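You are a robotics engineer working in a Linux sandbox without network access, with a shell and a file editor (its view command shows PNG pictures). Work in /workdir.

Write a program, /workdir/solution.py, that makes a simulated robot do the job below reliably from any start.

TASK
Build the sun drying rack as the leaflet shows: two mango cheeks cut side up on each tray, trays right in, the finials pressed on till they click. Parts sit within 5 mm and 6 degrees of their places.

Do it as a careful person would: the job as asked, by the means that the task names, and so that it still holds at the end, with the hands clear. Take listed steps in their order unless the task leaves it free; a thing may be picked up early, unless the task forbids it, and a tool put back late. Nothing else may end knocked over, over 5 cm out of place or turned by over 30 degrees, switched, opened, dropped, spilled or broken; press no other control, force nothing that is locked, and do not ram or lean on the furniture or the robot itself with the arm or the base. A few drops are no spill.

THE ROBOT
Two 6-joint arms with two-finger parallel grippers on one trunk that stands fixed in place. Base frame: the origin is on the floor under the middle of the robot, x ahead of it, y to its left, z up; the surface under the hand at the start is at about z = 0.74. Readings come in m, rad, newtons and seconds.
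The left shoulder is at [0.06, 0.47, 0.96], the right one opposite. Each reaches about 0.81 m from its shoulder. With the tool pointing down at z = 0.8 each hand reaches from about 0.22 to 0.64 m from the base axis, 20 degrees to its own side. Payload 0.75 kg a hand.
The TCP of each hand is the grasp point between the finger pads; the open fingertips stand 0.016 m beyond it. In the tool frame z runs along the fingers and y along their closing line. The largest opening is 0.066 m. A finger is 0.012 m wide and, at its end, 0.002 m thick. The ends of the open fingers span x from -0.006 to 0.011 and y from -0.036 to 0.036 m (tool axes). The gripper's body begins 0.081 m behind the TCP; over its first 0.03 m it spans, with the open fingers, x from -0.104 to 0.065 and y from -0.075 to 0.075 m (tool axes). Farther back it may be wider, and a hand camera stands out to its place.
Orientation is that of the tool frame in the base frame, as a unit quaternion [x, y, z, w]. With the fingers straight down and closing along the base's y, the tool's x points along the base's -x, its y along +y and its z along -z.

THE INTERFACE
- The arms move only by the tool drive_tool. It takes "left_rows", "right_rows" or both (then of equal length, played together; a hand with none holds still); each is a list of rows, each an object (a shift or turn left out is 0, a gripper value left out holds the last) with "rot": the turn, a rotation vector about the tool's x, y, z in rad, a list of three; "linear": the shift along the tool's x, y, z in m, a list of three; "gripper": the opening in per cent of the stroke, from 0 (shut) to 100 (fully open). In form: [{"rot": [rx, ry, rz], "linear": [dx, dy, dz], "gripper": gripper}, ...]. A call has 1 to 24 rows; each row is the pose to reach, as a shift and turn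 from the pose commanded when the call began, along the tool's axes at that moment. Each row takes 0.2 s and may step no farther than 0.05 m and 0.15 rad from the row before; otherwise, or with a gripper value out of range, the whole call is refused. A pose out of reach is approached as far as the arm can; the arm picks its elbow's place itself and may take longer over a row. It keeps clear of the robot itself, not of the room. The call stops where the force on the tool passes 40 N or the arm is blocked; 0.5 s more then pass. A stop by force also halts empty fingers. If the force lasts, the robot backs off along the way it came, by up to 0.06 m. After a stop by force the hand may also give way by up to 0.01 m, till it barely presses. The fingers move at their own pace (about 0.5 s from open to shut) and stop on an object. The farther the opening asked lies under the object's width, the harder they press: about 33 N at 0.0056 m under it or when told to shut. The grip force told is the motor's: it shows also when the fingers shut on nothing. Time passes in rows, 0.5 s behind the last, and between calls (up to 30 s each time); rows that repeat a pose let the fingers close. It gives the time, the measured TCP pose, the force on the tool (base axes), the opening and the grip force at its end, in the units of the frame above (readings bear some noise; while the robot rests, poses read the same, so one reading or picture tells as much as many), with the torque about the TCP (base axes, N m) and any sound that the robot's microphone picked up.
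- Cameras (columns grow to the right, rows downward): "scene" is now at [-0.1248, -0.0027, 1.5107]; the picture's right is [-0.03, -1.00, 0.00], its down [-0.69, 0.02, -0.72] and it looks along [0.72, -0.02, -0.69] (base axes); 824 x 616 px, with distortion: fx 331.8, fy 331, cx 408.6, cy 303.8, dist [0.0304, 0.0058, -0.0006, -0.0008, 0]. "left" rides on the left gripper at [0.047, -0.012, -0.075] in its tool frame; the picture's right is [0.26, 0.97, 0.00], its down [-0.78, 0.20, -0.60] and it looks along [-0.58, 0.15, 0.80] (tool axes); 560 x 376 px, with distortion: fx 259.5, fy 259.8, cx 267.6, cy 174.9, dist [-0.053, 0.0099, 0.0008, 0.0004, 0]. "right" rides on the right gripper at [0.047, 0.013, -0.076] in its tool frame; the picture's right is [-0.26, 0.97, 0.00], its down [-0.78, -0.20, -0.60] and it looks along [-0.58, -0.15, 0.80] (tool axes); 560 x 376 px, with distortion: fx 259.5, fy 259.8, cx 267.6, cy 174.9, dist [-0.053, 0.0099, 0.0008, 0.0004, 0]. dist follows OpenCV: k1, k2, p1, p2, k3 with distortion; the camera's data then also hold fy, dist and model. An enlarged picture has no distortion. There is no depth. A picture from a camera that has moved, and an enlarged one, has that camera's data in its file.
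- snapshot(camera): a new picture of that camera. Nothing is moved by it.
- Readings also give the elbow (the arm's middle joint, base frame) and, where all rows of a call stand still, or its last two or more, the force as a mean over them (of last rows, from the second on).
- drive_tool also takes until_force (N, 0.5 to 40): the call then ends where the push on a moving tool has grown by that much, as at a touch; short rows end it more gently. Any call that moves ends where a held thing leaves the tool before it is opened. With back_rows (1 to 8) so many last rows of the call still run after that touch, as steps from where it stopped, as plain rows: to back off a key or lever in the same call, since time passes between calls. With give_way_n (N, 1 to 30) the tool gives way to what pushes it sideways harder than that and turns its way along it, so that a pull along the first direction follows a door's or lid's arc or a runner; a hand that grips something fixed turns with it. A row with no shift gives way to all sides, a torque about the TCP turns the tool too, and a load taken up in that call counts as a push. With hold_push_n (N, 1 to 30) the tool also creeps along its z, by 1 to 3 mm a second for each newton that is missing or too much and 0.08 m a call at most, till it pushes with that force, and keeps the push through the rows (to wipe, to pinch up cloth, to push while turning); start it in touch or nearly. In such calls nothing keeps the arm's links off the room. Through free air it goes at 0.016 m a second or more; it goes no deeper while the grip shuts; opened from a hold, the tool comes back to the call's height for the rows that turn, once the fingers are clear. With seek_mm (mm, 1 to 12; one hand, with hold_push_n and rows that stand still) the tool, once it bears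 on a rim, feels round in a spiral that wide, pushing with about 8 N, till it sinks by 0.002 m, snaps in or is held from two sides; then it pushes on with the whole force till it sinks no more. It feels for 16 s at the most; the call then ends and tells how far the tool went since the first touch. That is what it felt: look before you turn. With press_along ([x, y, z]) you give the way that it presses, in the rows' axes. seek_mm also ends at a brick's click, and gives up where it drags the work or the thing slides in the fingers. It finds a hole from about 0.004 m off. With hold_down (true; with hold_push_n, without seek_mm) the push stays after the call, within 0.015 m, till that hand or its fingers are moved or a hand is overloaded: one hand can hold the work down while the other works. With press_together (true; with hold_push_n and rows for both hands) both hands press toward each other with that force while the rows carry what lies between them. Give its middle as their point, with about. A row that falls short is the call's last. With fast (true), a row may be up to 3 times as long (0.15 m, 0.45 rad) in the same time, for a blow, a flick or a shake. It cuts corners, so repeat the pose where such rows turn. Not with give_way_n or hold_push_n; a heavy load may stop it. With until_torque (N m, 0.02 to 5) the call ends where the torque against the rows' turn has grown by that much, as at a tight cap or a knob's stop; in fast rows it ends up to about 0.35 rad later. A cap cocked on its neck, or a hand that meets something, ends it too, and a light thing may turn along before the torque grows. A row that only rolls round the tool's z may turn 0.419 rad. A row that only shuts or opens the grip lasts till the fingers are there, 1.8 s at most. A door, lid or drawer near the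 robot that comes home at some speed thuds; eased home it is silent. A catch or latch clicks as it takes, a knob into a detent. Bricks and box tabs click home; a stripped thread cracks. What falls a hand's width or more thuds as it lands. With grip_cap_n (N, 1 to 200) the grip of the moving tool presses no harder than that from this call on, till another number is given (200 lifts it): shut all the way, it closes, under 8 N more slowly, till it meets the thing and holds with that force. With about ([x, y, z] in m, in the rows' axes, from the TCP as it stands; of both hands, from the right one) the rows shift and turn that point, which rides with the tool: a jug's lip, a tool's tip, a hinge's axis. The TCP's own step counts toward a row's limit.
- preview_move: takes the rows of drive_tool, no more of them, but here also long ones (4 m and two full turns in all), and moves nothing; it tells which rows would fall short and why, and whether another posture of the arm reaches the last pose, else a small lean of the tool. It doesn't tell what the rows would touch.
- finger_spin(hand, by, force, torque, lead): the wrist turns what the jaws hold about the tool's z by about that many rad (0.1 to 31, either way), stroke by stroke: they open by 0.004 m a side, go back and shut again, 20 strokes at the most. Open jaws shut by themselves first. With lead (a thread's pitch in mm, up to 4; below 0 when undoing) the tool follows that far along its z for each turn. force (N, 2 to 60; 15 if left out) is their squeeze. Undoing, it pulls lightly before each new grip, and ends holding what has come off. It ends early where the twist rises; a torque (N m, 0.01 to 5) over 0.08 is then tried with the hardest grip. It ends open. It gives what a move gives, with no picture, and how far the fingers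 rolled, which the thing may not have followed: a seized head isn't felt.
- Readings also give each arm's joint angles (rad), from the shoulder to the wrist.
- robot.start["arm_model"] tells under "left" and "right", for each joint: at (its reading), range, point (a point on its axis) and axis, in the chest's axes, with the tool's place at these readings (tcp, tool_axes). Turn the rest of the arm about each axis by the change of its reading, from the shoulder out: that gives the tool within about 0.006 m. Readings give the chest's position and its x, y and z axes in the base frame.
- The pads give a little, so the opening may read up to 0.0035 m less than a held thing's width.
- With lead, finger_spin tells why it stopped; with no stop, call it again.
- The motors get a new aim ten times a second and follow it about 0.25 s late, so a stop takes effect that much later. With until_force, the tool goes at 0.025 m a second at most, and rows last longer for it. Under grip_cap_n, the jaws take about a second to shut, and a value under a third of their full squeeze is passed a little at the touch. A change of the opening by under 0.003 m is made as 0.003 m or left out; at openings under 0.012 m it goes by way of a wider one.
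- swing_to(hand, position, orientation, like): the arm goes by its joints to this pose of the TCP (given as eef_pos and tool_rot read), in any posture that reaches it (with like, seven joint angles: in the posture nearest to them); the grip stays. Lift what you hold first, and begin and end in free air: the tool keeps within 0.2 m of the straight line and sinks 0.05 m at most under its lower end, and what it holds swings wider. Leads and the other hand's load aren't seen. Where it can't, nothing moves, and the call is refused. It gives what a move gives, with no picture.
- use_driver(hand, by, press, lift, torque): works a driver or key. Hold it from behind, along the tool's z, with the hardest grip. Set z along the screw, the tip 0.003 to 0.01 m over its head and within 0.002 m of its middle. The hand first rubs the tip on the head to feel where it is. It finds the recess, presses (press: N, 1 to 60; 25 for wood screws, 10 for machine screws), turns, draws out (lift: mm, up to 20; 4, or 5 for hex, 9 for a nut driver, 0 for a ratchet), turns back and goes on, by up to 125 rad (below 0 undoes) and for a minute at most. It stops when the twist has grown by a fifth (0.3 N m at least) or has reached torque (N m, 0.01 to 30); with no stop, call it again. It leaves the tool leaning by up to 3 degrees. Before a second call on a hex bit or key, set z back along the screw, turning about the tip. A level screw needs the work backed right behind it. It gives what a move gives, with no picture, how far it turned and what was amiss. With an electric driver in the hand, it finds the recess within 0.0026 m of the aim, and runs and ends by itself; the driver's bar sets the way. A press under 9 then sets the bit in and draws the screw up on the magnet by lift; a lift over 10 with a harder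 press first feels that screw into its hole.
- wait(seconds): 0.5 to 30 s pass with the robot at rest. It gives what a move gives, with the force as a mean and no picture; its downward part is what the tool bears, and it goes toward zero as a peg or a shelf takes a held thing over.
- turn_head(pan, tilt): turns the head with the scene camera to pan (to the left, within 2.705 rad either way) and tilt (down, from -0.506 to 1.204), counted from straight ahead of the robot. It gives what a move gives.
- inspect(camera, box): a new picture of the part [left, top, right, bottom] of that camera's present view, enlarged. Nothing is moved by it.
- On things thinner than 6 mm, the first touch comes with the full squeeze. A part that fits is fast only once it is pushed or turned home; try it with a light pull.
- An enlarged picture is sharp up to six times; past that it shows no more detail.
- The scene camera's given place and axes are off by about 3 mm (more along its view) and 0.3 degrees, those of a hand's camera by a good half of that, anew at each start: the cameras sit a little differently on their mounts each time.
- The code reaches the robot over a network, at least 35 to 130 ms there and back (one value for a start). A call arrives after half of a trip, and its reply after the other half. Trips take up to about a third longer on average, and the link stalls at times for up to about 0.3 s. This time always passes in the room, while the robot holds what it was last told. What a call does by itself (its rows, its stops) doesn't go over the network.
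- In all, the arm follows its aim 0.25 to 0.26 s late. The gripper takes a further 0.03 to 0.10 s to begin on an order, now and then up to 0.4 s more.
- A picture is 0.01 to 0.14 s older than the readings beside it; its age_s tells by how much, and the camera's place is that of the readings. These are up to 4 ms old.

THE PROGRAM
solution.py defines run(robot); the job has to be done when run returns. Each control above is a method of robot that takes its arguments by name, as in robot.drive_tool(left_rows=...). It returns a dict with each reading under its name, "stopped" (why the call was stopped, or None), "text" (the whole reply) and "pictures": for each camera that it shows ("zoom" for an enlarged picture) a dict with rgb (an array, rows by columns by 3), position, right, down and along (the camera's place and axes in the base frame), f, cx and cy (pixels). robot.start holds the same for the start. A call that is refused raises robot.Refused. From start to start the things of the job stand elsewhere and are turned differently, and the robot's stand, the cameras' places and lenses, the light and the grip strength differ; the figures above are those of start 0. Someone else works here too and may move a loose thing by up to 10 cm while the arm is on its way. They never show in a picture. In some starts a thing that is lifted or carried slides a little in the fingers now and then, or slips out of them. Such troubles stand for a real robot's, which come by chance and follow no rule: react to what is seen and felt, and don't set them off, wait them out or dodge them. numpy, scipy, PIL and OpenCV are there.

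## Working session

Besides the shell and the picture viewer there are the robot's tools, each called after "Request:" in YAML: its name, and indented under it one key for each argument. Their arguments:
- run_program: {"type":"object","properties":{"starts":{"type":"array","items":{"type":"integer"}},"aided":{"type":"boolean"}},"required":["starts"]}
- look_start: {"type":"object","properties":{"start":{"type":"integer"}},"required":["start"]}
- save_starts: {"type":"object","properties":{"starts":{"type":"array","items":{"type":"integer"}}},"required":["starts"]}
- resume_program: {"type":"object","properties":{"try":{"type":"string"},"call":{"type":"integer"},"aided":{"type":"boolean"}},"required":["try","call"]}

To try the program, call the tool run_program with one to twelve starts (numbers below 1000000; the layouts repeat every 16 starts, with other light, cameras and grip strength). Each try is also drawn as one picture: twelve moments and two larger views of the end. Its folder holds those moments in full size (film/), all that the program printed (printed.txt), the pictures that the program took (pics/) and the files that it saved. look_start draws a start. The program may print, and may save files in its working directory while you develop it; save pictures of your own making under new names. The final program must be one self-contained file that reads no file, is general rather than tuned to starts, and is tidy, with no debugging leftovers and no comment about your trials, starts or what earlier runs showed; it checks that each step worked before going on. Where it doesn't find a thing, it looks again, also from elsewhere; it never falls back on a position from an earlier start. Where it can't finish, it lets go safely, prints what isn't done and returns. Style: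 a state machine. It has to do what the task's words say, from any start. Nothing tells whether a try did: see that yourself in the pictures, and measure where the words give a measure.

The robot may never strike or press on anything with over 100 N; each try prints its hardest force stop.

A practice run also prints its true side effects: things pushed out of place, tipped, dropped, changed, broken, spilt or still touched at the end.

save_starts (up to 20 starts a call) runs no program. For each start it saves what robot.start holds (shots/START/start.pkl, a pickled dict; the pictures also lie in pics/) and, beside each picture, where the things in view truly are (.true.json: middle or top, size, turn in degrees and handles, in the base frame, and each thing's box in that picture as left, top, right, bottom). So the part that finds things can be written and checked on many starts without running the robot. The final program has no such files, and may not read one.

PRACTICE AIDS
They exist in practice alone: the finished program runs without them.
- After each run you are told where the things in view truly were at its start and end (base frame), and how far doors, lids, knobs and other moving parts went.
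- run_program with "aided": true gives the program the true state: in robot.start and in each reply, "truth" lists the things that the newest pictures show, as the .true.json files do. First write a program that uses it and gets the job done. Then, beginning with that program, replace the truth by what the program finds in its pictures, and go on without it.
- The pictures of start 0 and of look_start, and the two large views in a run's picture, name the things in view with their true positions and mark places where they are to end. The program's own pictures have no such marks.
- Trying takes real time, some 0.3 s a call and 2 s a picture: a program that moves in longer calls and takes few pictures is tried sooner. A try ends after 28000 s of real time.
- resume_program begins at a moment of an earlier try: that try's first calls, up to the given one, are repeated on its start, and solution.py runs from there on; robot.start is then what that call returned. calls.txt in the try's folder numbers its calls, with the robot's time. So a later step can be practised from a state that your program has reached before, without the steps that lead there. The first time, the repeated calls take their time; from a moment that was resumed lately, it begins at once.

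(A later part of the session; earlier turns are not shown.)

```bash
cd /workdir && cat src/e_world.py
```

```text
# ---------------------------------------------------------------- what stands where

# Spreads of a part's pose: found on the mat, after a fall, left alone, and a ladder's play in the base.
ON_MAT = np.array([0.01, 0.01, 0, 0, 0, 0.1])
FALLEN = np.array([0.01, 0.01, 0.003, 0.05, 0.05, 0.1])
AT_REST = np.array([0.003, 0.003, 0, 0, 0, 0.03])
LEANING = np.array([0.0002, 0.0002, 0, 0.008, 0, 0.002])
TABLE_Z = MAT_Z - 0.008
RING = np.array([rz(turn)[:, 0] for turn in rad(np.arange(0, 360, 45))])
# The first looks: target x, y and z, then the sight line's heading, elevation, length and roll.
SURVEY = {
    "left": ((0.42, 0.16, 0.75, -20, 55, 0.30, 0), (0.42, 0.10, 0.75, -45, 55, 0.30, 25),
             (0.43, 0.01, 0.75, -30, 50, 0.30, -35), (0.53, -0.12, 0.81, -55, 33, 0.36, 10),
             (0.55, 0.02, 0.76, -35, 38, 0.30, -10), (0.45, 0.08, 0.75, -70, 45, 0.26, 35),
             (0.50, 0.16, 0.75, 10, 45, 0.27, -30), (0.55, 0.27, 0.75, -10, 48, 0.32, 0),
             (0.45, 0.28, 0.75, 15, 55, 0.27, 40)),
    "right": ((0.42, -0.28, 0.75, 20, 55, 0.30, 0), (0.41, -0.20, 0.75, 45, 55, 0.30, -25),
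              (0.42, -0.08, 0.75, 30, 50, 0.30, 35), (0.46, 0.00, 0.75, 55, 45, 0.35, -10),
              (0.56, -0.06, 0.78, 20, 38, 0.33, 10), (0.56, -0.20, 0.85, 5, 35, 0.31, 20),
              (0.56, -0.21, 0.85, 45, 35, 0.31, -20), (0.57, -0.37, 0.75, 5, 48, 0.36, 0),
              (0.43, -0.37, 0.75, -10, 55, 0.29, -40)),
}
# Departures from a wished view, the mildest first: cost, heading, elevation, distance factor, roll, angle off the tool.
VIEW_CHANGES = sorted((abs(turn) / 20 + abs(rise) / 12 + abs(farther - 1) * 4 + abs(roll) / 40 + abs(off - 44) / 16,
                       turn, rise, farther, roll, off)
                      for turn in (0, 12, -12, 25, -25, 40, -40, 60, -60) for rise in (0, 8, -8, 18, -16)
                      for farther in (1, 0.85, 1.2, 1.5) for roll in (0, 25, -25) for off in (44, 34, 54, 24))


class World:
    """Both arms, the parts as last seen, and the looking and path finding that rest on them."""

    def __init__(self, robot):
        self.robot = robot
        self.left, self.right = Arm(robot, "left"), Arm(robot, "right")
        self.parts = []
        self.base = None

    def other(self, arm):
        return self.left if arm is self.right else self.right

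    def holder(self):
        return next((arm for arm in (self.left, self.right) if arm.held), None)

    def all(self, *kinds):
        return [part for part in self.parts if part.kind in kinds]

    def riders(self, part):
        """The cheeks that lie on a tray."""
        return [cheek for cheek in self.all("cheek") if part.kind == "tray"
                and np.all(np.abs(apply(inv(part.T), cheek.at) - [0.0165, 0, 0.008]) < [0.05, 0.055, 0.014])]

    def racked(self, *kinds):
        """The parts of these kinds that rest on the base or on one another above it."""
        return [part for part in self.all(*kinds) if part not in self.left.load and part not in self.right.load
                and np.all(np.abs(apply(inv(self.base.T), part.at)[:2]) < (0.08, 0.09))]

    def loose(self, *kinds):
        """The parts of these kinds that are not yet in the rack or on a tray."""
        stowed = self.racked(*kinds) + [rider for tray in self.all("tray") for rider in self.riders(tray)]
        return [part for part in self.all(*kinds) if part not in stowed]

    def borne(self, part):
        return self.racked(*KIT) if part is self.base else self.riders(part)

    # -- keeping clear

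    def gap(self, balls, ignore=()):
        """The least distance from the balls to the table, the room, the leaflet and the parts."""
        (x, y, z), r = balls[:, :3].T, balls[:, 3]
        gaps = [z - TABLE_Z, y + 0.60, np.maximum(x - 0.17, z - 0.90)]
        if self.base:
            behind = (self.base.at[0] + 0.086 + 0.25 * (z - TABLE_Z) - x) * 0.97
            gaps.append(np.maximum(behind, np.abs(y - self.base.at[1]) - 0.25))
        least = (np.min(gaps, 0) - r).min()
        for part in self.parts:
            if part not in ignore:
                least = min(least, part.shape.distance(apply(inv(part.T), balls[:, :3]), r, least))
        return least

    def room(self, arm, q, opening=None):
        """How much room the arm, and what it holds, has at these joint angles."""
        balls, other = arm.balls(q, opening), self.other(arm).balls()[len(FINGER_BALLS) * 2 - 30:]
        balls = np.concatenate([balls] + [placed(arm.tool(q) @ grip, part.shape.balls) for part, grip in arm.load.items()])
        return min(apart(balls, other) - 0.02, self.gap(balls, arm.load))

    def travel(self, arm, T, opening=None, speed=0.18, has_way=True):
        """Takes the tool to T, round whatever is in the way; the other arm gives way if need be."""
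        arm.bias = np.eye(4)
        if arm.joints_for(T) is None:
            raise Trouble(f"the {arm.hand} arm can't reach")
        opening, other = None if arm.held else opening, self.other(arm)
        widest = max(opening or 0, arm.opening)
        path = self.way(arm, T, widest, 0.014)
        if not path and has_way and not other.held:
            self.travel(other, self.rest_pose(other), has_way=False)
            path = self.way(arm, T, widest, 0.014)
        path = path or self.way(arm, T, widest, 0.004)
        if not path:
            raise Trouble(f"no clear way for the {arm.hand} arm")
        arm.follow(arm.paced(path, speed), opening)

    def way(self, arm, end, opening, margin):
        """Joint angles along the shortest route that keeps the margin; near its ends, what room they have will do."""
        start, legs = arm.tool(arm.goal), {}
        ends = [(T[:3, 3], self.room(arm, q, opening) - 0.001) for T, q in ((start, arm.goal), (end, arm.joints_for(end)))]

        def clear(q):
            at = arm.tool(q)[:3, 3]
            return self.room(arm, q, opening) > min(margin, *(room + 0.2 * norm(at - spot) for spot, room in ends))

        def leg(a, b):
            key = a.tobytes() + b.tobytes()
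            if key not in legs:
                qa, qb = arm.goal if a is start else arm.joints_for(a), arm.joints_for(b)
                path = []
                if qa is not None and qb is not None:
                    count = int(np.abs((qb - qa) * [6, 6, 4, 2, 2, 1]).max() / 0.12) + 2
                    path = arm.line(a, b, arm.grip) or [] if arm.held else list(np.linspace(qa, qb, count))
                legs[key] = path if all(clear(path[k]) for k in np.argsort(np.arange(1, len(path) + 1) * 0.382 % 1)) else []
            return legs[key]

        for a, *middle, b in self.routes(arm, start, end):
            stops = [start, a, *middle, b, end]
            if leg(start, a) and leg(b, end) and all(leg(*pair) for pair in zip(stops, stops[1:])):
                return sum((leg(*pair) for pair in zip(stops, stops[1:])), [])

    def routes(self, arm, start, end):
        """The points that ways from start to end may pass, the shorter ways first: above the two or drawn back."""
        home = -rz(rad(30) * -SIDE[arm.hand])[:, 0]
        offsets = [shift(*(up * EZ + back * way)) for up in (0, 0.025, 0.06, 0.12, 0.2) for back in (0, 0.02, 0.05, 0.11)
                   for way in ([-EX, home] if back else [-EX])]
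        found = [[a @ start, b @ end] for a in offsets for b in offsets]
        found += [[shift(z=up) @ start, self.rest_pose(arm), shift(z=up) @ end] for up in (0, 0.04, 0.1) if not arm.held]
        return sorted(found, key=lambda route: norm(np.diff([T[:3, 3] for T in (start, *route, end)], axis=0), axis=1).sum()
                      + 0.01 * norm(route[0] - start) + 0.01 * norm(route[-1] - end))

    @staticmethod
    def rest_pose(arm):
        side = SIDE[arm.hand]
        return pose(fingers(-25 * side, 15), (0.34, 0.36 * side, 1.02))

    def rest(self, arm):
        if not arm.held and arm.miss(self.rest_pose(arm)) > 0.03:
            self.travel(arm, self.rest_pose(arm))

    # -- looking

    def picture(self, arm, around=None):
        """A picture from the arm's camera, enlarged to the points around if they are given."""
        camera = arm.tool() @ arm.mount()
        if around is None:
            reply = self.robot.snapshot(camera=arm.hand)
        else:
            lens = View(arm.lens, camera, np.zeros(3))
            uv, size = lens.project(around), np.array([lens.width, lens.height])
            half = size * np.clip((np.ptp(uv, axis=0) / size).max() + 0.06, 0.25, 1) / 2
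            middle = np.clip((uv.min(0) + uv.max(0)) / 2, half, size - half)
            reply = self.robot.inspect(camera=arm.hand, box=np.r_[middle - half, middle + half].tolist())
        view = View(next(iter(reply["pictures"].values())), camera, arm.white)
        view.arm, view.q = arm, arm.q
        self.mask_hands(view, arm, arm.tool(), arm.opening)
        return view

    def mask_hands(self, view, arm, tool, opening):
        other = self.other(arm)
        view.cover_fingers(tool, opening)
        view.cover_fingers(other.tool(), other.opening, 0.0015)
        for *centre, r in other.balls()[2 * len(FINGER_BALLS):]:
            view.cover(centre + 0.8 * r * np.array([(x, y, z) for x in (-1, 1) for y in (-1, 1) for z in (-1, 1)]), 0)

    @staticmethod
    def aimed(arm, target, heading, elevation, distance, roll=0.0, off_axis=42.0):
        """The tool pose that shows the target between the fingers, seen along heading from elevation (degrees)."""
        sight = fingers(heading, 90 - elevation, roll)
        R = sight @ ry(rad(off_axis))
        return pose(R, target - distance * sight[:, 2] - R @ MOUNT[arm.hand][:3, 3])

    def viewpoint(self, arm, points, heading, elevation, distance):
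        """A clear tool pose, near the wished sight line, from which most of the points show."""
        target = (points.min(0) + points.max(0)) / 2
        lens = View(arm.lens, np.eye(4), np.zeros(3))
        lens.cover_fingers(inv(MOUNT[arm.hand]), STROKE)
        others = self.other(arm).balls()
        best, least = None, np.inf
        for cost, turn, rise, farther, roll, off_axis in VIEW_CHANGES:
            if cost >= least:
                break
            T = self.aimed(arm, target, heading + turn, elevation + rise, distance * farther, roll, off_axis)
            q = arm.joints_for(T)
            if q is None or q[2] < 0.55 or q[4] < 0.25:
                continue
            lens.T = T @ arm.mount()
            shown, eye = lens.sees(points, 12), lens.T[:3, 3]
            if cost + 12 * (1 - shown.mean()) >= least or self.room(arm, q, STROKE) < 0.016:
                continue
            way = points - eye
            along = np.clip((others[:, :3] - eye) @ way.T / (way * way).sum(1), 0, 0.97)
            shown &= (norm(eye + along[..., None] * way - others[:, None, :3], axis=2) > others[:, 3:]).all(0)
            for part in self.parts:
                back = inv(part.T)
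                shown &= ~part.shape.hides(apply(back, points - 0.05 * way), apply(back, eye))
            if cost + 12 * (1 - shown.mean()) < least:
                best, least = T, cost + 12 * (1 - shown.mean())
        if best is None:
            raise Trouble(f"the {arm.hand} hand finds no place to look from")
        return best

    def look_at(self, arm, points, heading, elevation, distance):
        """Brings the camera to the points; heading is counted from the rack's own front to back."""
        if arm.held:
            raise Trouble(f"the {arm.hand} hand is not free to look")
        heading += np.degrees(yaw_of(self.base.T))
        self.travel(arm, self.viewpoint(arm, points, heading, elevation, distance), STROKE)

    def locate(self, views, free=None):
        """Fits the views to the scene and the free parts to the views, and corrects the arms by that.

        Where the first of the free parts fits badly, a wider search is tried. Returns how much of its outline shows,
        and the share of that which was found."""
        free, bodies, results = free or {}, self.parts + views, []
        start, leaning = [body.T for body in bodies], {ladder: LEANING for ladder in self.racked("ladder")}
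        anchors = [view.arm.camera_by(view.arm.errors, view.q) for view in views]
        for slack, reaches, handicap in ((1, (5,), 0), (4, (18, 5), 0.06)):
            for body, T in zip(bodies, start):
                body.T = T
            for reach in reaches:
                shares = fit(views, self.parts, {**leaning, **{part: slack * s for part, s in free.items()}},
                             reach=reach, borne=self.borne, anchors=anchors)
            count, share = shares[next(iter(free))] if free else (0, 1)
            results.append((share - handicap, count, share, [body.T for body in bodies]))
            if share > 0.85 or count < 15:
                break
        _, count, share, poses = max(results, key=lambda result: result[0])
        log("   fits", [(r[1], round(float(r[2]), 2)) for r in results]) if len(results) > 1 else None
        for body, T in zip(bodies, poses):
            body.T = T
        for view in views:
            arm = view.arm
            arm.learn(view)
            arm.calibrate()
            if view.q is arm.q:
                arm.bias = view.T @ inv(arm.camera_by(arm.errors, arm.q))
        return count, share

    def look_round(self):
        """Pictures of the whole mat from both hands."""
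        views = []
        for arm in (self.left, self.right):
            self.travel(arm, self.rest_pose(arm), STROKE)
        for arm in (self.left, self.right):
            for look in SURVEY[arm.hand]:
                with suppress(Trouble):
                    if self.base:
                        self.look_at(arm, np.array(look[:3]) + 0.04 * RING, *look[3:6])
                    else:
                        self.travel(arm, self.aimed(arm, np.array(look[:3]), *look[3:]))
                    views.append(self.picture(arm))
            self.rest(arm)
        return views

    def survey(self):
        """Looks over the mat with both hands, calibrates the arms and finds every part."""
        self.parts, self.base = [], None
        views = self.look_round()
        whites = {arm: np.median([view.white for view in views if view.arm is arm], 0) for arm in (self.left, self.right)}
        for view in views:
            view.white = view.arm.white = whites[view.arm]
        self.adjust_on_spots(views)
        self.find_furniture(views)
        self.find_loose(views, ON_MAT)
        for reach in (6, 4, 3):
            sway = np.concatenate([np.kron([view.arm is self.left, view.arm is self.right],
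                                           view.arm.sway(view.q) * ERROR_SPREAD) for view in views])
            shares = fit(views, self.parts, {part: ON_MAT for part in self.parts}, (0.0005, 0.002), reach,
                         shared=sway @ sway.T)
            self.recalibrate(views)
        self.parts = [part for part in self.parts if shares[part][1] > 0.3 or part.kind not in KIT]

    def recalibrate(self, views):
        for arm in (self.left, self.right):
            arm.sightings = []
        for view in views:
            view.arm.learn(view)
        for arm in (self.left, self.right):
            arm.calibrate()
        for view in views:
            view.T = view.arm.camera_by(view.arm.errors, view.q)

    def adjust_on_spots(self, views):
        """Solves for the arms' errors and the places of the finials and cheeks together, view by view."""
        arms, marks, seen = (self.left, self.right), [], []

        def misses(x):
            errors, places = dict(zip(arms, x[:24].reshape(2, 12))), x[24:].reshape(-1, 2)
            out = [x[:24] / np.tile(ERROR_SPREAD, 2) / 2]
            for view, which, uv in seen:
                points = np.c_[places[which], [marks[k][1][2] for k in which]]
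                out.append((view.pixels(apply(inv(view.arm.camera_by(errors[view.arm], view.q)), points)) - uv).ravel())
            return np.concatenate(out)

        for view in views:
            view.T = view.arm.camera_by(view.arm.errors, view.q)
            found = spots(view)
            if not found:
                continue
            which = self.match(found, marks, 0.05)
            for k, spot in enumerate(found):
                if which[k] is None:
                    which[k] = len(marks)
                    marks.append(spot)
            seen.append((view, which, view.project([place for _, place, _ in found])))
            x = np.concatenate([arm.errors for arm in arms] + [place[:2] for _, place, _ in marks])
            x = least_squares(misses, x, loss="cauchy", f_scale=2, x_scale=0.01, max_nfev=25).x
            for arm, errors in zip(arms, x[:24].reshape(2, 12)):
                arm.errors = errors
            for mark, place in zip(marks, x[24:].reshape(-1, 2)):
                mark[1][:2] = place
        for view in views:
            view.T = view.arm.camera_by(view.arm.errors, view.q)

    @staticmethod
    def match(found, marks, reach):
        """For each spot the index of its mark, or None, under the common shift that explains most of them."""
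        if not marks:
            return [None] * len(found)
        apart = np.array([[mark[1] - spot[1] + (mark[0] != spot[0]) for mark in marks] for spot in found])
        shifts = [np.zeros(3)] + [d for d in apart.reshape(-1, 3) if norm(d) < reach]
        best = min(shifts, key=lambda d: np.minimum(norm(apart - d, axis=2).min(1), 0.018).sum() + 0.25 * norm(d))
        return [int(d.argmin()) if d.min() < 0.018 else None for d in norm(apart - best, axis=2)]

    def find_furniture(self, views):
        """Finds what stays where it is: the base, the mat and the ladders' holders."""
        self.find_large(views, "ladder", 2, ON_MAT)
        self.find_large(views, "base", 1, ON_MAT)
        if not self.all("base"):
            raise Trouble("the base was not found")
        self.base = self.all("base")[0]
        self.parts.append(Part("mat", self.base.T))
        for ladder in self.all("ladder"):
            self.parts.append(Part("holder", shift(z=MAT_Z - ladder.at[2]) @ ladder.T))

    def missing(self):
        return [kind for kind, count in KIT.items() if len(self.all(kind)) < count]

    def find_loose(self, views, spread):
        """Looks in the views for the parts that are missing."""
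        for kind in self.missing():
            if kind in PATTERNS:
                self.find_large(views, kind, KIT[kind], spread)
        for view in views:
            for kind, place, yaw in spots(view) if self.missing() else ():
                sight = (place - view.T[:3, 3]) / norm(place - view.T[:3, 3])
                known = any(norm(np.cross(apply(part.T, part.shape.middle) - place, sight)) < 0.018 for part in self.all(kind))
                if kind in self.missing() and not known:
                    self.confirm(views, [Part(kind, planar(*place[:2], MAT_Z + up, yaw)) for up in self.floors(place)], spread)

    def floors(self, place):
        """The heights over the mat at which a small part may lie at this place."""
        return [0.004 for tray in self.all("tray") if norm(apply(tray.T, 0.0165 * EX) - place) < 0.07] or [0]

    def find_large(self, views, kind, count, spread):
        for T in search(views, kind, count + 2):
            if len(self.all(kind)) < count and all(norm(part.at[:2] - T[:2, 3]) > 0.03 for part in self.all(kind)):
                turns = (0, np.pi) if kind == "ladder" else (0,)
                self.confirm(views, [Part(kind, T @ planar(0, 0, 0, turn)) for turn in turns], spread)

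    def confirm(self, views, guesses, spread):
        """Fits each guess to the pictures and keeps the best one if its edges are really there."""
        scores = []
        for part in guesses:
            near = sorted(views, key=lambda view: -view.sees(apply(part.T, part.shape.points)).mean())[:6]
            for reach in (14, 6):
                count, share = fit(near, self.parts + [part], {part: spread}, (0.0002, 0.0005), reach, [part])[part]
            scores.append(share * (count > 25))
        log("  guess", part.kind, mm(part.T), count, np.round(scores, 2))
        if max(scores) > 0.4:
            self.parts.append(guesses[int(np.argmax(scores))])

    def look_again(self, lost):
        """Looks for missing parts round where the lost ones were last seen, or over the whole mat if there are none."""
        views = [] if lost else self.look_round()
        for arm in (self.left, self.right) if lost else ():
            near = np.mean([part.at for part in lost], 0)
            self.rest(self.other(arm))
            with suppress(Trouble):
                views += self.views_from_home(arm, np.r_[np.r_[near[:2], MAT_Z] + 0.09 * RING, [near]], (-20, 20))
        for view in views:
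            self.locate([view])
        self.find_loose(views, FALLEN)
        for part in lost:
            if part.kind in self.missing():
                self.confirm(views, [part], FALLEN)

    def views_from_home(self, eye, points, turns=(0,)):
        """Pictures of points on the mat, taken from the side of the arm's shoulder."""
        heading = np.degrees(np.arctan2(*(points.mean(0) - shoulder(eye.hand))[1::-1]))
        return self.views_of(eye, points, [(heading + turn, 50, 0.32) for turn in turns])

    def views_of(self, eye, points, sights):
        """Pictures of the points from each of the sights, or from where the camera is if there are none."""
        views = []
        for sight in sights or [None]:
            if sight:
                self.look_at(eye, points, *sight)
            views.append(self.picture(eye, points))
        return views
```

```bash
cd /workdir && cat src/c_vision.py; cat dv.py t22.py
```

```text
# ---------------------------------------------------------------- seeing

MOUNT = {"left": twist([0.0468, -0.0127, -0.0750, -0.5445, -0.4185, 1.265]),
         "right": twist([0.0460, 0.0122, -0.0757, -0.450, -0.582, 1.760])}
FINGER = np.array([(x, y, z) for xs, ys, z in (((-0.004, 0.008), (0.0, 0.002), 0.016),
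                                               ((-0.024, 0.027), (0.003, 0.021), -0.046),
                                               ((-0.020, 0.025), (0.005, 0.024), -0.075)) for x in xs for y in ys])
MAP_CORNER, MAP_SIZE, MAP_STEP = np.array([0.22, -0.56]), (260, 520), 0.002
# The turns to try, and layers of: colour, height over the mat, coloured patches and the border round them (mm).
PATTERNS = {
    "base": (np.arange(-6, 7, 2), [(WOOD, 3, [(-70, 76, -91, 91)], 8), (WOOD, 22, [(-76, 68, -91, 91)], 8)]),
    "ladder": (np.arange(-4, 5, 2), [(BRASS, 176, [(-51, -41, -4, 4), (41, 51, -4, 4)], 14),
                                     (WOOD, 156, [(-56, 56, -8, 8)], 16)]),
    "roof": (np.arange(-90, 90, 4), [(NET, 6, [(-46, -8, -52, 52), (8, 46, -52, 52)], 12)]),
    "tray": (np.arange(-180, 180, 4), [(CANE, 8, [(-37, 69, -57, 57), (-45, -37, -65, 65), (-69, -45, -10, 10)], 14)]),
}


class View:
    """One picture with its lens, the camera's pose T and a mask of what the robot itself covers."""

    def __init__(self, picture, T, white=None):
        self.rgb = picture["rgb"]
        self.height, self.width = self.rgb.shape[:2]
        self.focal = np.array([picture["f"], picture.get("fy", picture["f"])])
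        self.centre = np.array([picture["cx"], picture["cy"]]) - 0.5
        self.distortion = np.array(picture.get("dist", [0] * 5), float)
        self.T = T
        self.covered = np.zeros((self.height, self.width), np.uint8)
        self.light = cv2.GaussianBlur(self.rgb.astype(np.float32), (0, 0), 0.7) + 16
        self.white = np.zeros(3)
        self.white = self.own_white() if white is None else white

    def colours(self, light=None):
        """Brightness, red over green and green over blue, as logarithms against the mat's white."""
        c = np.log(self.light if light is None else light)
        return np.stack([c.mean(-1), c[..., 0] - c[..., 1], c[..., 1] - c[..., 2]], -1) - self.white

    def colours_at(self, uv):
        column, row = np.clip(np.round(uv), 0, [self.width - 1, self.height - 1]).astype(int).T
        return self.colours(self.light[row, column])

    def black(self, uv):
        """Which of the pixels are dark and grey, like the robot."""
        c = self.colours_at(uv)
        return (c[:, 0] < -0.7) & (norm(c[:, 1:], axis=1) < 0.12)

    def own_white(self):
        c = self.colours().reshape(-1, 3)[::7]
        plain = c[np.abs(c[:, 1:]).max(1) < 0.25]
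        return np.median(plain[plain[:, 0] > np.percentile(plain[:, 0], 90) - 0.3], 0)

    def pixels(self, X):
        depth = np.maximum(X[..., 2], 1e-3)
        x, y = X[..., 0] / depth, X[..., 1] / depth
        r = np.minimum(x * x + y * y, 3.0)
        k1, k2, p1, p2, _ = self.distortion
        gain = 1 + k1 * r + k2 * r * r
        bent = [x * gain + 2 * p1 * x * y + p2 * (r + 2 * x * x), y * gain + p1 * (r + 2 * y * y) + 2 * p2 * x * y]
        return np.stack(bent, -1) * self.focal + self.centre

    def project(self, points):
        return self.pixels(apply(inv(self.T), points))

    def sees(self, points, margin=3):
        X = apply(inv(self.T), points)
        uv = self.pixels(X)
        inside = ((X[:, 2] > 0.02) & (norm(X[:, :2], axis=1) < 1.7 * X[:, 2]) & (uv > margin).all(1)
                  & (uv < np.array([self.width, self.height]) - 1 - margin).all(1))
        inside[inside] = self.covered[uv[inside, 1].astype(int), uv[inside, 0].astype(int)] == 0
        return inside

    def on_level(self, uv, z):
        plain = ((np.asarray(uv, float) - self.centre) / self.focal).reshape(-1, 1, 2)
        plain = cv2.undistortPoints(plain, np.eye(3), self.distortion).reshape(-1, 2)
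        rays = np.c_[plain, np.ones(len(plain))] @ self.T[:3, :3].T
        return self.T[:3, 3] + rays * ((z - self.T[2, 3]) / np.minimum(rays[:, 2], -1e-3))[:, None]

    def cover(self, corners, margin=0.002):
        """Masks the convex body with these corners."""
        a, b = np.triu_indices(len(corners), 1)
        points = corners[a] + np.linspace(0, 1, 9)[:, None, None] * (corners[b] - corners[a])
        X = apply(inv(self.T), points.reshape(-1, 3))
        X = (X[:, None] + margin * np.array([EX, -EX, EY, -EY])).reshape(-1, 3)
        X = X[(X[:, 2] > 0.006) & (norm(X[:, :2], axis=1) < 1.73 * X[:, 2])]
        if len(X) > 2:
            cv2.fillConvexPoly(self.covered, cv2.convexHull(self.pixels(X).astype(np.int32)), 1)

    def cover_fingers(self, tool, opening, margin=0.002):
        for side in (1, -1):
            self.cover(apply(tool, (FINGER + EY * opening / 2) * [1, side, 1]), margin)


def like(colour, colours):
    """How much each pixel looks like the colour, from 0 to 1."""
    colour = np.asarray(colour)
    size = np.maximum(norm(colour, axis=-1), 1e-3)
    along = (colours[..., 1:] * colour).sum(-1) / size
    across = np.sqrt(np.maximum((colours[..., 1:] ** 2).sum(-1) - along ** 2, 0))
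    return np.clip(along / size * 3 - 0.7, 0, 1) * np.exp(-(across / (0.06 + 0.28 * size)) ** 4)


class Edges:
    """The edge points of the parts that show in a view, each with the nearby picture edges that may be it."""

    def __init__(self, view, parts, scene, reach):
        eye = view.T[:3, 3]
        found = []
        for index, part in enumerate(parts):
            own_eye = apply(inv(part.T), eye)
            points, out, shows, crease = part.shape.outline(own_eye)
            world = apply(part.T, points)
            keep = np.flatnonzero(shows & view.sees(world))
            turn, beside = part.T[:3, :3].T, points[keep] + 0.002 * out[keep]
            inward = crease[keep] | part.shape.hides(2 * beside - own_eye, beside)
            found.append((world[keep], part.shape.tangent[keep] @ turn, out[keep] @ turn, crease[keep], inward,
                          part.shape.colour[keep], np.full(len(keep), index)))
        columns = [np.concatenate(c) for c in zip(*found)]
        for part in scene:
            back = inv(part.T)
            clear = ~part.shape.hides(apply(back, columns[0]), apply(back, eye))
            columns = [c[clear] for c in columns]
        self.points, tangent, out, self.crease, inward, colour, self.part = columns
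        self.uv = view.project(self.points)
        along = view.project(self.points + tangent * 1e-4) - self.uv
        along /= norm(along, axis=1)[:, None] + 1e-12
        normal = np.c_[-along[:, 1], along[:, 0]]
        normal[((view.project(self.points + out * 1e-4) - self.uv) * normal).sum(1) < 0] *= -1
        self.slope = np.stack([((view.project(self.points + e * 1e-5) - self.uv) * normal).sum(1) * 1e5
                               for e in np.eye(3)], 1)
        self.offsets, self.merit = self.search(view, along, normal, colour, reach)
        self.telling = ~inward & ~view.black(self.uv - 2 * normal)

    def search(self, view, along, normal, colour, reach):
        if not len(self.uv):
            return np.zeros((0, 4)), np.zeros((0, 4))
        steps = np.arange(-np.ceil(reach) - 2.5, np.ceil(reach) + 2.6, 0.5)
        line = self.uv[:, None] + steps[:, None] * normal[:, None]
        light = sum(cv2.remap(view.light, (line + s * along[:, None]).astype(np.float32), None, cv2.INTER_LINEAR,
                              borderMode=cv2.BORDER_REPLICATE) for s in (-1.5, 0, 1.5)) / 3
        profile = view.colours(light)
        change = light[:, 5:-3] - light[:, 3:-5]
        change = np.sqrt(change.mean(2) ** 2 + 4 * change.var(2))
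        before, here, after = change[:, :-2], change[:, 1:-1], change[:, 2:]
        alike = like(colour[:, None], profile)
        inner, outer = alike[:, 1:-9], alike[:, 9:-1]
        plain = ~colour.any(1)
        inner[plain] = 0.5 * (norm(profile[plain, 1:-9, 1:], axis=2) < 0.12)
        outer[plain] = 0.5 * (norm(profile[plain, 9:-1, 1:], axis=2) < 0.12)
        strength = np.clip(here / light[:, 5:-5].mean(2) / 0.1 - 0.2, 0, 1) * (here >= before) * (here > after)
        merit = strength * inner * np.where(self.crease[:, None], 0.15 * outer, 1 - 0.7 * outer)
        offsets = steps[5:-5] + 0.25 * (before - after) / np.minimum(before - 2 * here + after, -1e-6)
        best = np.argsort(-merit, 1)[:, :4]
        return np.take_along_axis(offsets, best, 1), np.take_along_axis(merit, best, 1)

    def motion(self, T):
        """How the points move across their edges, in pixels, as a body at T is twisted."""
        slope = self.slope @ T[:3, :3]
        return np.c_[slope, np.cross(apply(inv(T), self.points), slope)]


def fit(views, scene, free, camera=(0.0015, 0.005), reach=6, used=None, shared=0, borne=lambda part: (), anchors=None):
    """Moves the cameras and the free parts till the parts' edges lie on the pictures' edges.

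    free maps each part to the spread of its pose's six twists, camera gives each camera's spread in place and angle
    round its anchor (where it is, if there are none), shared the covariance that the cameras have in common;
    only the used parts' edges count, and what is borne by a part moves with it.
    Returns, for each part, how many points of its outline show and the share of them that was found."""
    used = list(scene if used is None else used)
    bodies = list(free) + list(views)
    spread = block_diag(*(s if s.ndim > 1 else np.diag(s) for s in [*free.values(), *[np.repeat(camera, 3)] * len(views)]))
    prior = spread @ spread.T + 1e-13 * np.eye(len(spread))
    prior[6 * len(free):, 6 * len(free):] += shared
    prior = inv(prior)
    groups = [(part, *borne(part)) for part in free] + [(view,) for view in views]
    moved = np.zeros(len(spread))
    if anchors:
        moved[6 * len(free):] = np.ravel([untwist(inv(T) @ view.T) for T, view in zip(anchors, views)])
    for blur in (reach / 2, reach / 4 + 0.3, 0.8):
        edges = [Edges(view, used, scene, 2.2 * blur + 0.5) for view in views]
        blocks = []
        for i, (view, e) in enumerate(zip(views, edges)):
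            J = np.zeros((len(e.part), len(spread)))
            J[:, 6 * (len(free) + i):][:, :6] = -e.motion(view.T)
            for k, part in enumerate(free):
                own = np.isin(e.part, [used.index(member) for member in groups[k]])
                J[own, 6 * k:6 * k + 6] = e.motion(part.T)[own]
            blocks.append(J)
        J = np.concatenate(blocks)
        offsets, merit, owner, telling = (np.concatenate([getattr(e, name) for e in edges])
                                          for name in ("offsets", "merit", "part", "telling"))
        step = np.zeros(len(spread))
        for width in blur * np.array([1, 1, 0.85, 0.7, 0.7, 0.6, 0.6]):
            match = merit * np.exp(-0.5 * ((offsets - (J @ step)[:, None]) / width) ** 2)
            match /= match.sum(1, keepdims=True) + 0.25
            weight = 0.5 / max(width, 0.7) ** 2
            information = weight * J.T @ (J * match.sum(1)[:, None])
            step = np.linalg.solve(information + prior, weight * J.T @ (match * offsets).sum(1) - prior @ moved)
        moved += step
        for body, group, change in zip(bodies, groups, step.reshape(-1, 6)):
            motion = body.T @ twist(change) @ inv(body.T)
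            for member in group:
                member.T = motion @ member.T
    for k, body in enumerate(bodies):
        body.information = information[6 * k:6 * k + 6, 6 * k:6 * k + 6]
    hit = (np.minimum(merit / 0.25, 1) * (np.abs(offsets - (J @ step)[:, None]) < 1.0)).max(1)
    return {part: (int(own.sum()), hit[own].sum() / max(own.sum(), 1))
            for part, own in ((p, (owner == i) & telling) for i, p in enumerate(used))}


def spots(view):
    """The finials and the cheeks' cut faces that show whole, as (kind, x, y, yaw)."""
    found, c = [], view.colours()
    red = (c[..., 1] > 0.42) & (c[..., 2] < 0.17)
    flesh = (np.abs(c[..., 1]) < 0.08) & (c[..., 2] > 0.12) & (c[..., 0] > -0.55)
    for kind, mask, z, least, most in (("finial", red, 0.010, 200, 1300), ("cheek", flesh, 0.022, 1500, 3600)):
        mask = cv2.morphologyEx(mask.astype(np.uint8), cv2.MORPH_OPEN, np.ones((3, 3)))
        for contour in cv2.findContours(mask, cv2.RETR_EXTERNAL, cv2.CHAIN_APPROX_NONE)[0]:
            hull = cv2.convexHull(contour)
            outline = view.on_level(contour[:, 0], MAT_Z + z)
            if cv2.contourArea(contour) < max(25, 0.8 * cv2.contourArea(hull)) or not view.sees(outline, 1.5).all():
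                continue
            m = cv2.moments((view.on_level(hull[:, 0], MAT_Z + z)[:, :2] * 1000).astype(np.float32))
            if least < m["m00"] < most:
                place = np.array([m["m10"] / m["m00"] / 1000, m["m01"] / m["m00"] / 1000, MAT_Z + z])
                if np.all(np.abs((place[:2] - MAP_CORNER) / MAP_STEP / MAP_SIZE - 0.5) < 0.5):
                    found.append((kind, place, 0.5 * np.arctan2(2 * m["mu11"], m["mu20"] - m["mu02"])))
    return found


def overhead(views, colour, z):
    """A map from above of where the level z has the colour in most views."""
    x, y = np.meshgrid(*(np.arange(n) * MAP_STEP + c for n, c in zip(MAP_SIZE, MAP_CORNER)), indexing="ij")
    points = np.c_[x.ravel(), y.ravel(), np.full(x.size, z)]
    total, count = np.zeros(x.shape), np.zeros(x.shape)
    for view in views:
        alike = np.exp(-(norm(view.colours()[..., 1:] - colour, axis=2) / (0.3 * norm(colour))) ** 4).astype(np.float32)
        uv = view.project(points).reshape(*x.shape, 2).astype(np.float32)
        rays = view.T[:3, 3] - points
        weight = (view.sees(points) * (rays[:, 2] / norm(rays, axis=1) ** 2) ** 2).reshape(x.shape)
        total += weight * cv2.remap(alike, uv, None, cv2.INTER_LINEAR)
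        count += weight
    return (total / (count + 0.1)).astype(np.float32)


def search(views, kind, most):
    """The likeliest poses of a large part, best first, from its pattern of colour seen from above."""
    turns, layers = PATTERNS[kind]
    u, v = np.meshgrid(*[np.arange(-60, 61) * MAP_STEP * 1000] * 2, indexing="ij")
    scores = np.zeros((len(turns), *MAP_SIZE), np.float32)
    for colour, z, patches, border in layers:
        picture = overhead(views, colour, MAT_Z + z / 1000)
        for score, yaw in zip(scores, rad(turns)):
            x, y = u * np.cos(yaw) + v * np.sin(yaw), v * np.cos(yaw) - u * np.sin(yaw)
            away = np.min([np.max([a - x, x - b, c - y, y - d], 0) for a, b, c, d in patches], 0)
            inside, around = away < 0, (away > 1) & (away < border)
            score += cv2.filter2D(picture, -1, inside / inside.sum() - around / around.sum()) / len(layers)
    foot = 0.002 if kind == "ladder" else 0
    best, which = np.max(scores, 0), np.argmax(scores, 0)
    found = []
    for _ in range(most):
        i, j = np.unravel_index(best.argmax(), best.shape)
        if best[i, j] > 0.12:
            found.append(planar(*(MAP_CORNER + np.array([i, j]) * MAP_STEP), MAT_Z + foot, rad(turns[which[i, j]])))
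        cv2.circle(best, (int(j), int(i)), int((0.03 if kind == "ladder" else 0.08) / MAP_STEP), -1, -1)
    return found


import pickle,json,sys,time,glob
for f in ('a_geom','b_parts','c_vision','d_arm','e_world','f_skills','g_build','h_job'): exec(open(f'/workdir/src/{f}.py').read())
np.set_printoptions(precision=3,suppress=True,linewidth=170)
log=print; checkpoint=lambda *a:None
def mm(T):
    v=untwist(T); return np.r_[v[:3]*1e3,np.degrees(v[3:])].round(1)
def campose(p):
    U,_,V=np.linalg.svd(np.c_[p['right'],p['down'],p['along']]); return pose(U@V,p['position'])
def overlay(v,scene,k=2,rot=True,used=None):
    im=cv2.resize(v.rgb,None,fx=k,fy=k,interpolation=cv2.INTER_CUBIC)
    e=Edges(v,used or scene,scene,2)
    hit=(e.merit*(np.abs(e.offsets)<1)).max(1)
    for (a,b),h,c in zip((e.uv+.5)*k-.5,hit,e.crease): cv2.circle(im,(int(a*16),int(b*16)),14,(80,120,255) if c else (0,255,255) if h>.15 else (255,0,255),-1,cv2.LINE_AA,4)
    return np.ascontiguousarray(np.rot90(im,2)) if rot else im
def sheet(ims,cols,path='/workdir/pics/a.png'):
    h=max(i.shape[0] for i in ims); w=max(i.shape[1] for i in ims); S=np.zeros((h*-(-len(ims)//cols),w*cols,3),np.uint8)
    for k,i in enumerate(ims): S[k//cols*h:,k%cols*w:][:i.shape[0],:i.shape[1]]=i
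    cv2.imwrite(path,S[...,::-1])
def true_scene(st):
    th=json.load(open(f'/workdir/shots/{st%16}/pics/000_scene.true.json'))['things']
    a=sorted([t['centre'] for t in th if t['name']=='ladder side'],key=lambda c:-c[1])[0]
    b=(a[0]-.005,a[1]+.140); sc=[Part('base',planar(*b,MAT_Z)),Part('mat',planar(*b,MAT_Z))]
    for y in(.005,-.060): sc+=[Part('ladder',planar(a[0],a[1]+y,.75)),Part('holder',planar(a[0],a[1]+y,MAT_Z))]
    for t in th:
        n=t['name'].split()[-1]
        if n!='side': sc.append(Part(n,planar(*t['centre'][:2],MAT_Z,rad(t['yaw']+90))))
    return sc

import zlib,os
def load_run(d):
    V,C=pickle.load(open(f'/workdir/runs/{d}/log.pkl','rb'))
    F=sorted((f for f in glob.glob(f'/workdir/runs/{d}/pics/*.png') if '/000_' not in f),key=lambda f:int(f.split('/')[-1].split('_')[0]))
    for e,f in zip(V[::-1],F[::-1]): e['file']=f
    return V,C
def load_view(d,e):
    f=e['file']
    v=View(dict(rgb=cv2.imread(f)[...,::-1].copy(),**e['lens']),e['T'],e['white']); v.q=e['q']; v.n=e['n']; v.hand=e['hand']; v.model=e['model']
    v.covered=np.frombuffer(zlib.decompress(e['cover']),np.uint8).reshape(v.covered.shape).copy()
    v.scene=[Part(k,T) for k,T in e['scene'] or []]; return v

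def show(d,ns,k=1.5,cols=2,bare=False):
    V,C=load_run(d); ims=[]
    for e in V:
        if e['n'] in ns:
            v=load_view(d,e); im=overlay(v,v.scene,k) if v.scene and not bare else np.ascontiguousarray(np.rot90(cv2.resize(v.rgb,None,fx=k,fy=k,interpolation=cv2.INTER_CUBIC),2))
            cv2.putText(im,str(e['n']),(5,20),0,.7,(255,255,0),2); ims.append(im)
    sheet(ims,cols)

def edgefit(d,kind,ns=None,reach=3):
    "mean displacement (mm) of each straight edge of a kind over a run's views"
    V,C=load_run(d); rows={}
    for e in V:
        if not e['scene'] or (ns and e['n'] not in ns): continue
        v=load_view(d,e)
        for p in v.scene:
            if p.kind!=kind: continue
            E=Edges(v,[p],v.scene,reach)
            if not len(E.uv): continue
            L=apply(inv(p.T),E.points); sl=E.slope@p.T[:3,:3]
            idx=norm(L[:,None]-p.shape.points[None],axis=2).argmin(1)
            for i,s,o,m in zip(idx,sl,E.offsets[:,0],E.merit[:,0]):
                t=p.shape.tangent[i]; ax=np.abs(t).argmax()
                if abs(t[ax])<.999 or m<.08: continue
                P=(p.shape.points[i]+p.shape.rounding[i]*(p.shape.face1[i]+p.shape.face2[i]))*1000; P[ax]=np.nan
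                rows.setdefault(str(P.round(1)),[]).append(np.r_[s/1000,o])
    for k,r in sorted(rows.items()):
        r=np.array(r)
        if len(r)<25: continue
        w=np.ones(len(r))
        for _ in range(6):
            H=r[:,:3].T@(r[:,:3]*w[:,None])+np.eye(3)*.5; x=np.linalg.solve(H,r[:,:3].T@(r[:,3]*w)); res=r[:,3]-r[:,:3]@x; w=1/(1+(res/.5)**2)
        print(k,len(r),x.round(1),'+-',np.sqrt(np.diag(np.linalg.inv(H))).round(1),'res',np.median(np.abs(res)).round(2))
from dv import *
def crops(d,ns,cols=4,size=330,kind='finial',span=.024,dots=True):
    V,C=load_run(d); V={e['n']:e for e in V}; ims=[]
    for n in ns:
        v=load_view(d,V[n]); p=max((p for p in v.scene if p.kind==kind and v.sees(p.at[None],-1)[0] or p.kind==kind),key=lambda p:p.at[2])
        x,y=v.project(p.at[None])[0]; s=span*v.focal[0]/norm(p.at-v.T[:3,3])*1.1; h=size/2
        M=np.array([[-h/s,0,h+h*x/s],[0,-h/s,h+h*y/s]])
        im=cv2.warpAffine(v.rgb,M,(size,size),flags=cv2.INTER_CUBIC); im=((im/255.)**.6*255).astype(np.uint8); cv2.putText(im,str(n),(5,20),0,.7,(255,255,0),2)
        e=Edges(v,v.scene,v.scene,2); hit=(e.merit*(np.abs(e.offsets)<1)).max(1)
        for (a,b),k,c in zip(e.uv@M[:,:2].T+M[:,2],hit,e.crease):
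            if dots: cv2.circle(im,(int(a*16),int(b*16)),22,(80,120,255) if c else (0,255,255) if k>.15 else (255,0,255),-1,cv2.LINE_AA,4)
        ims.append(im)
    sheet(ims,cols)
```

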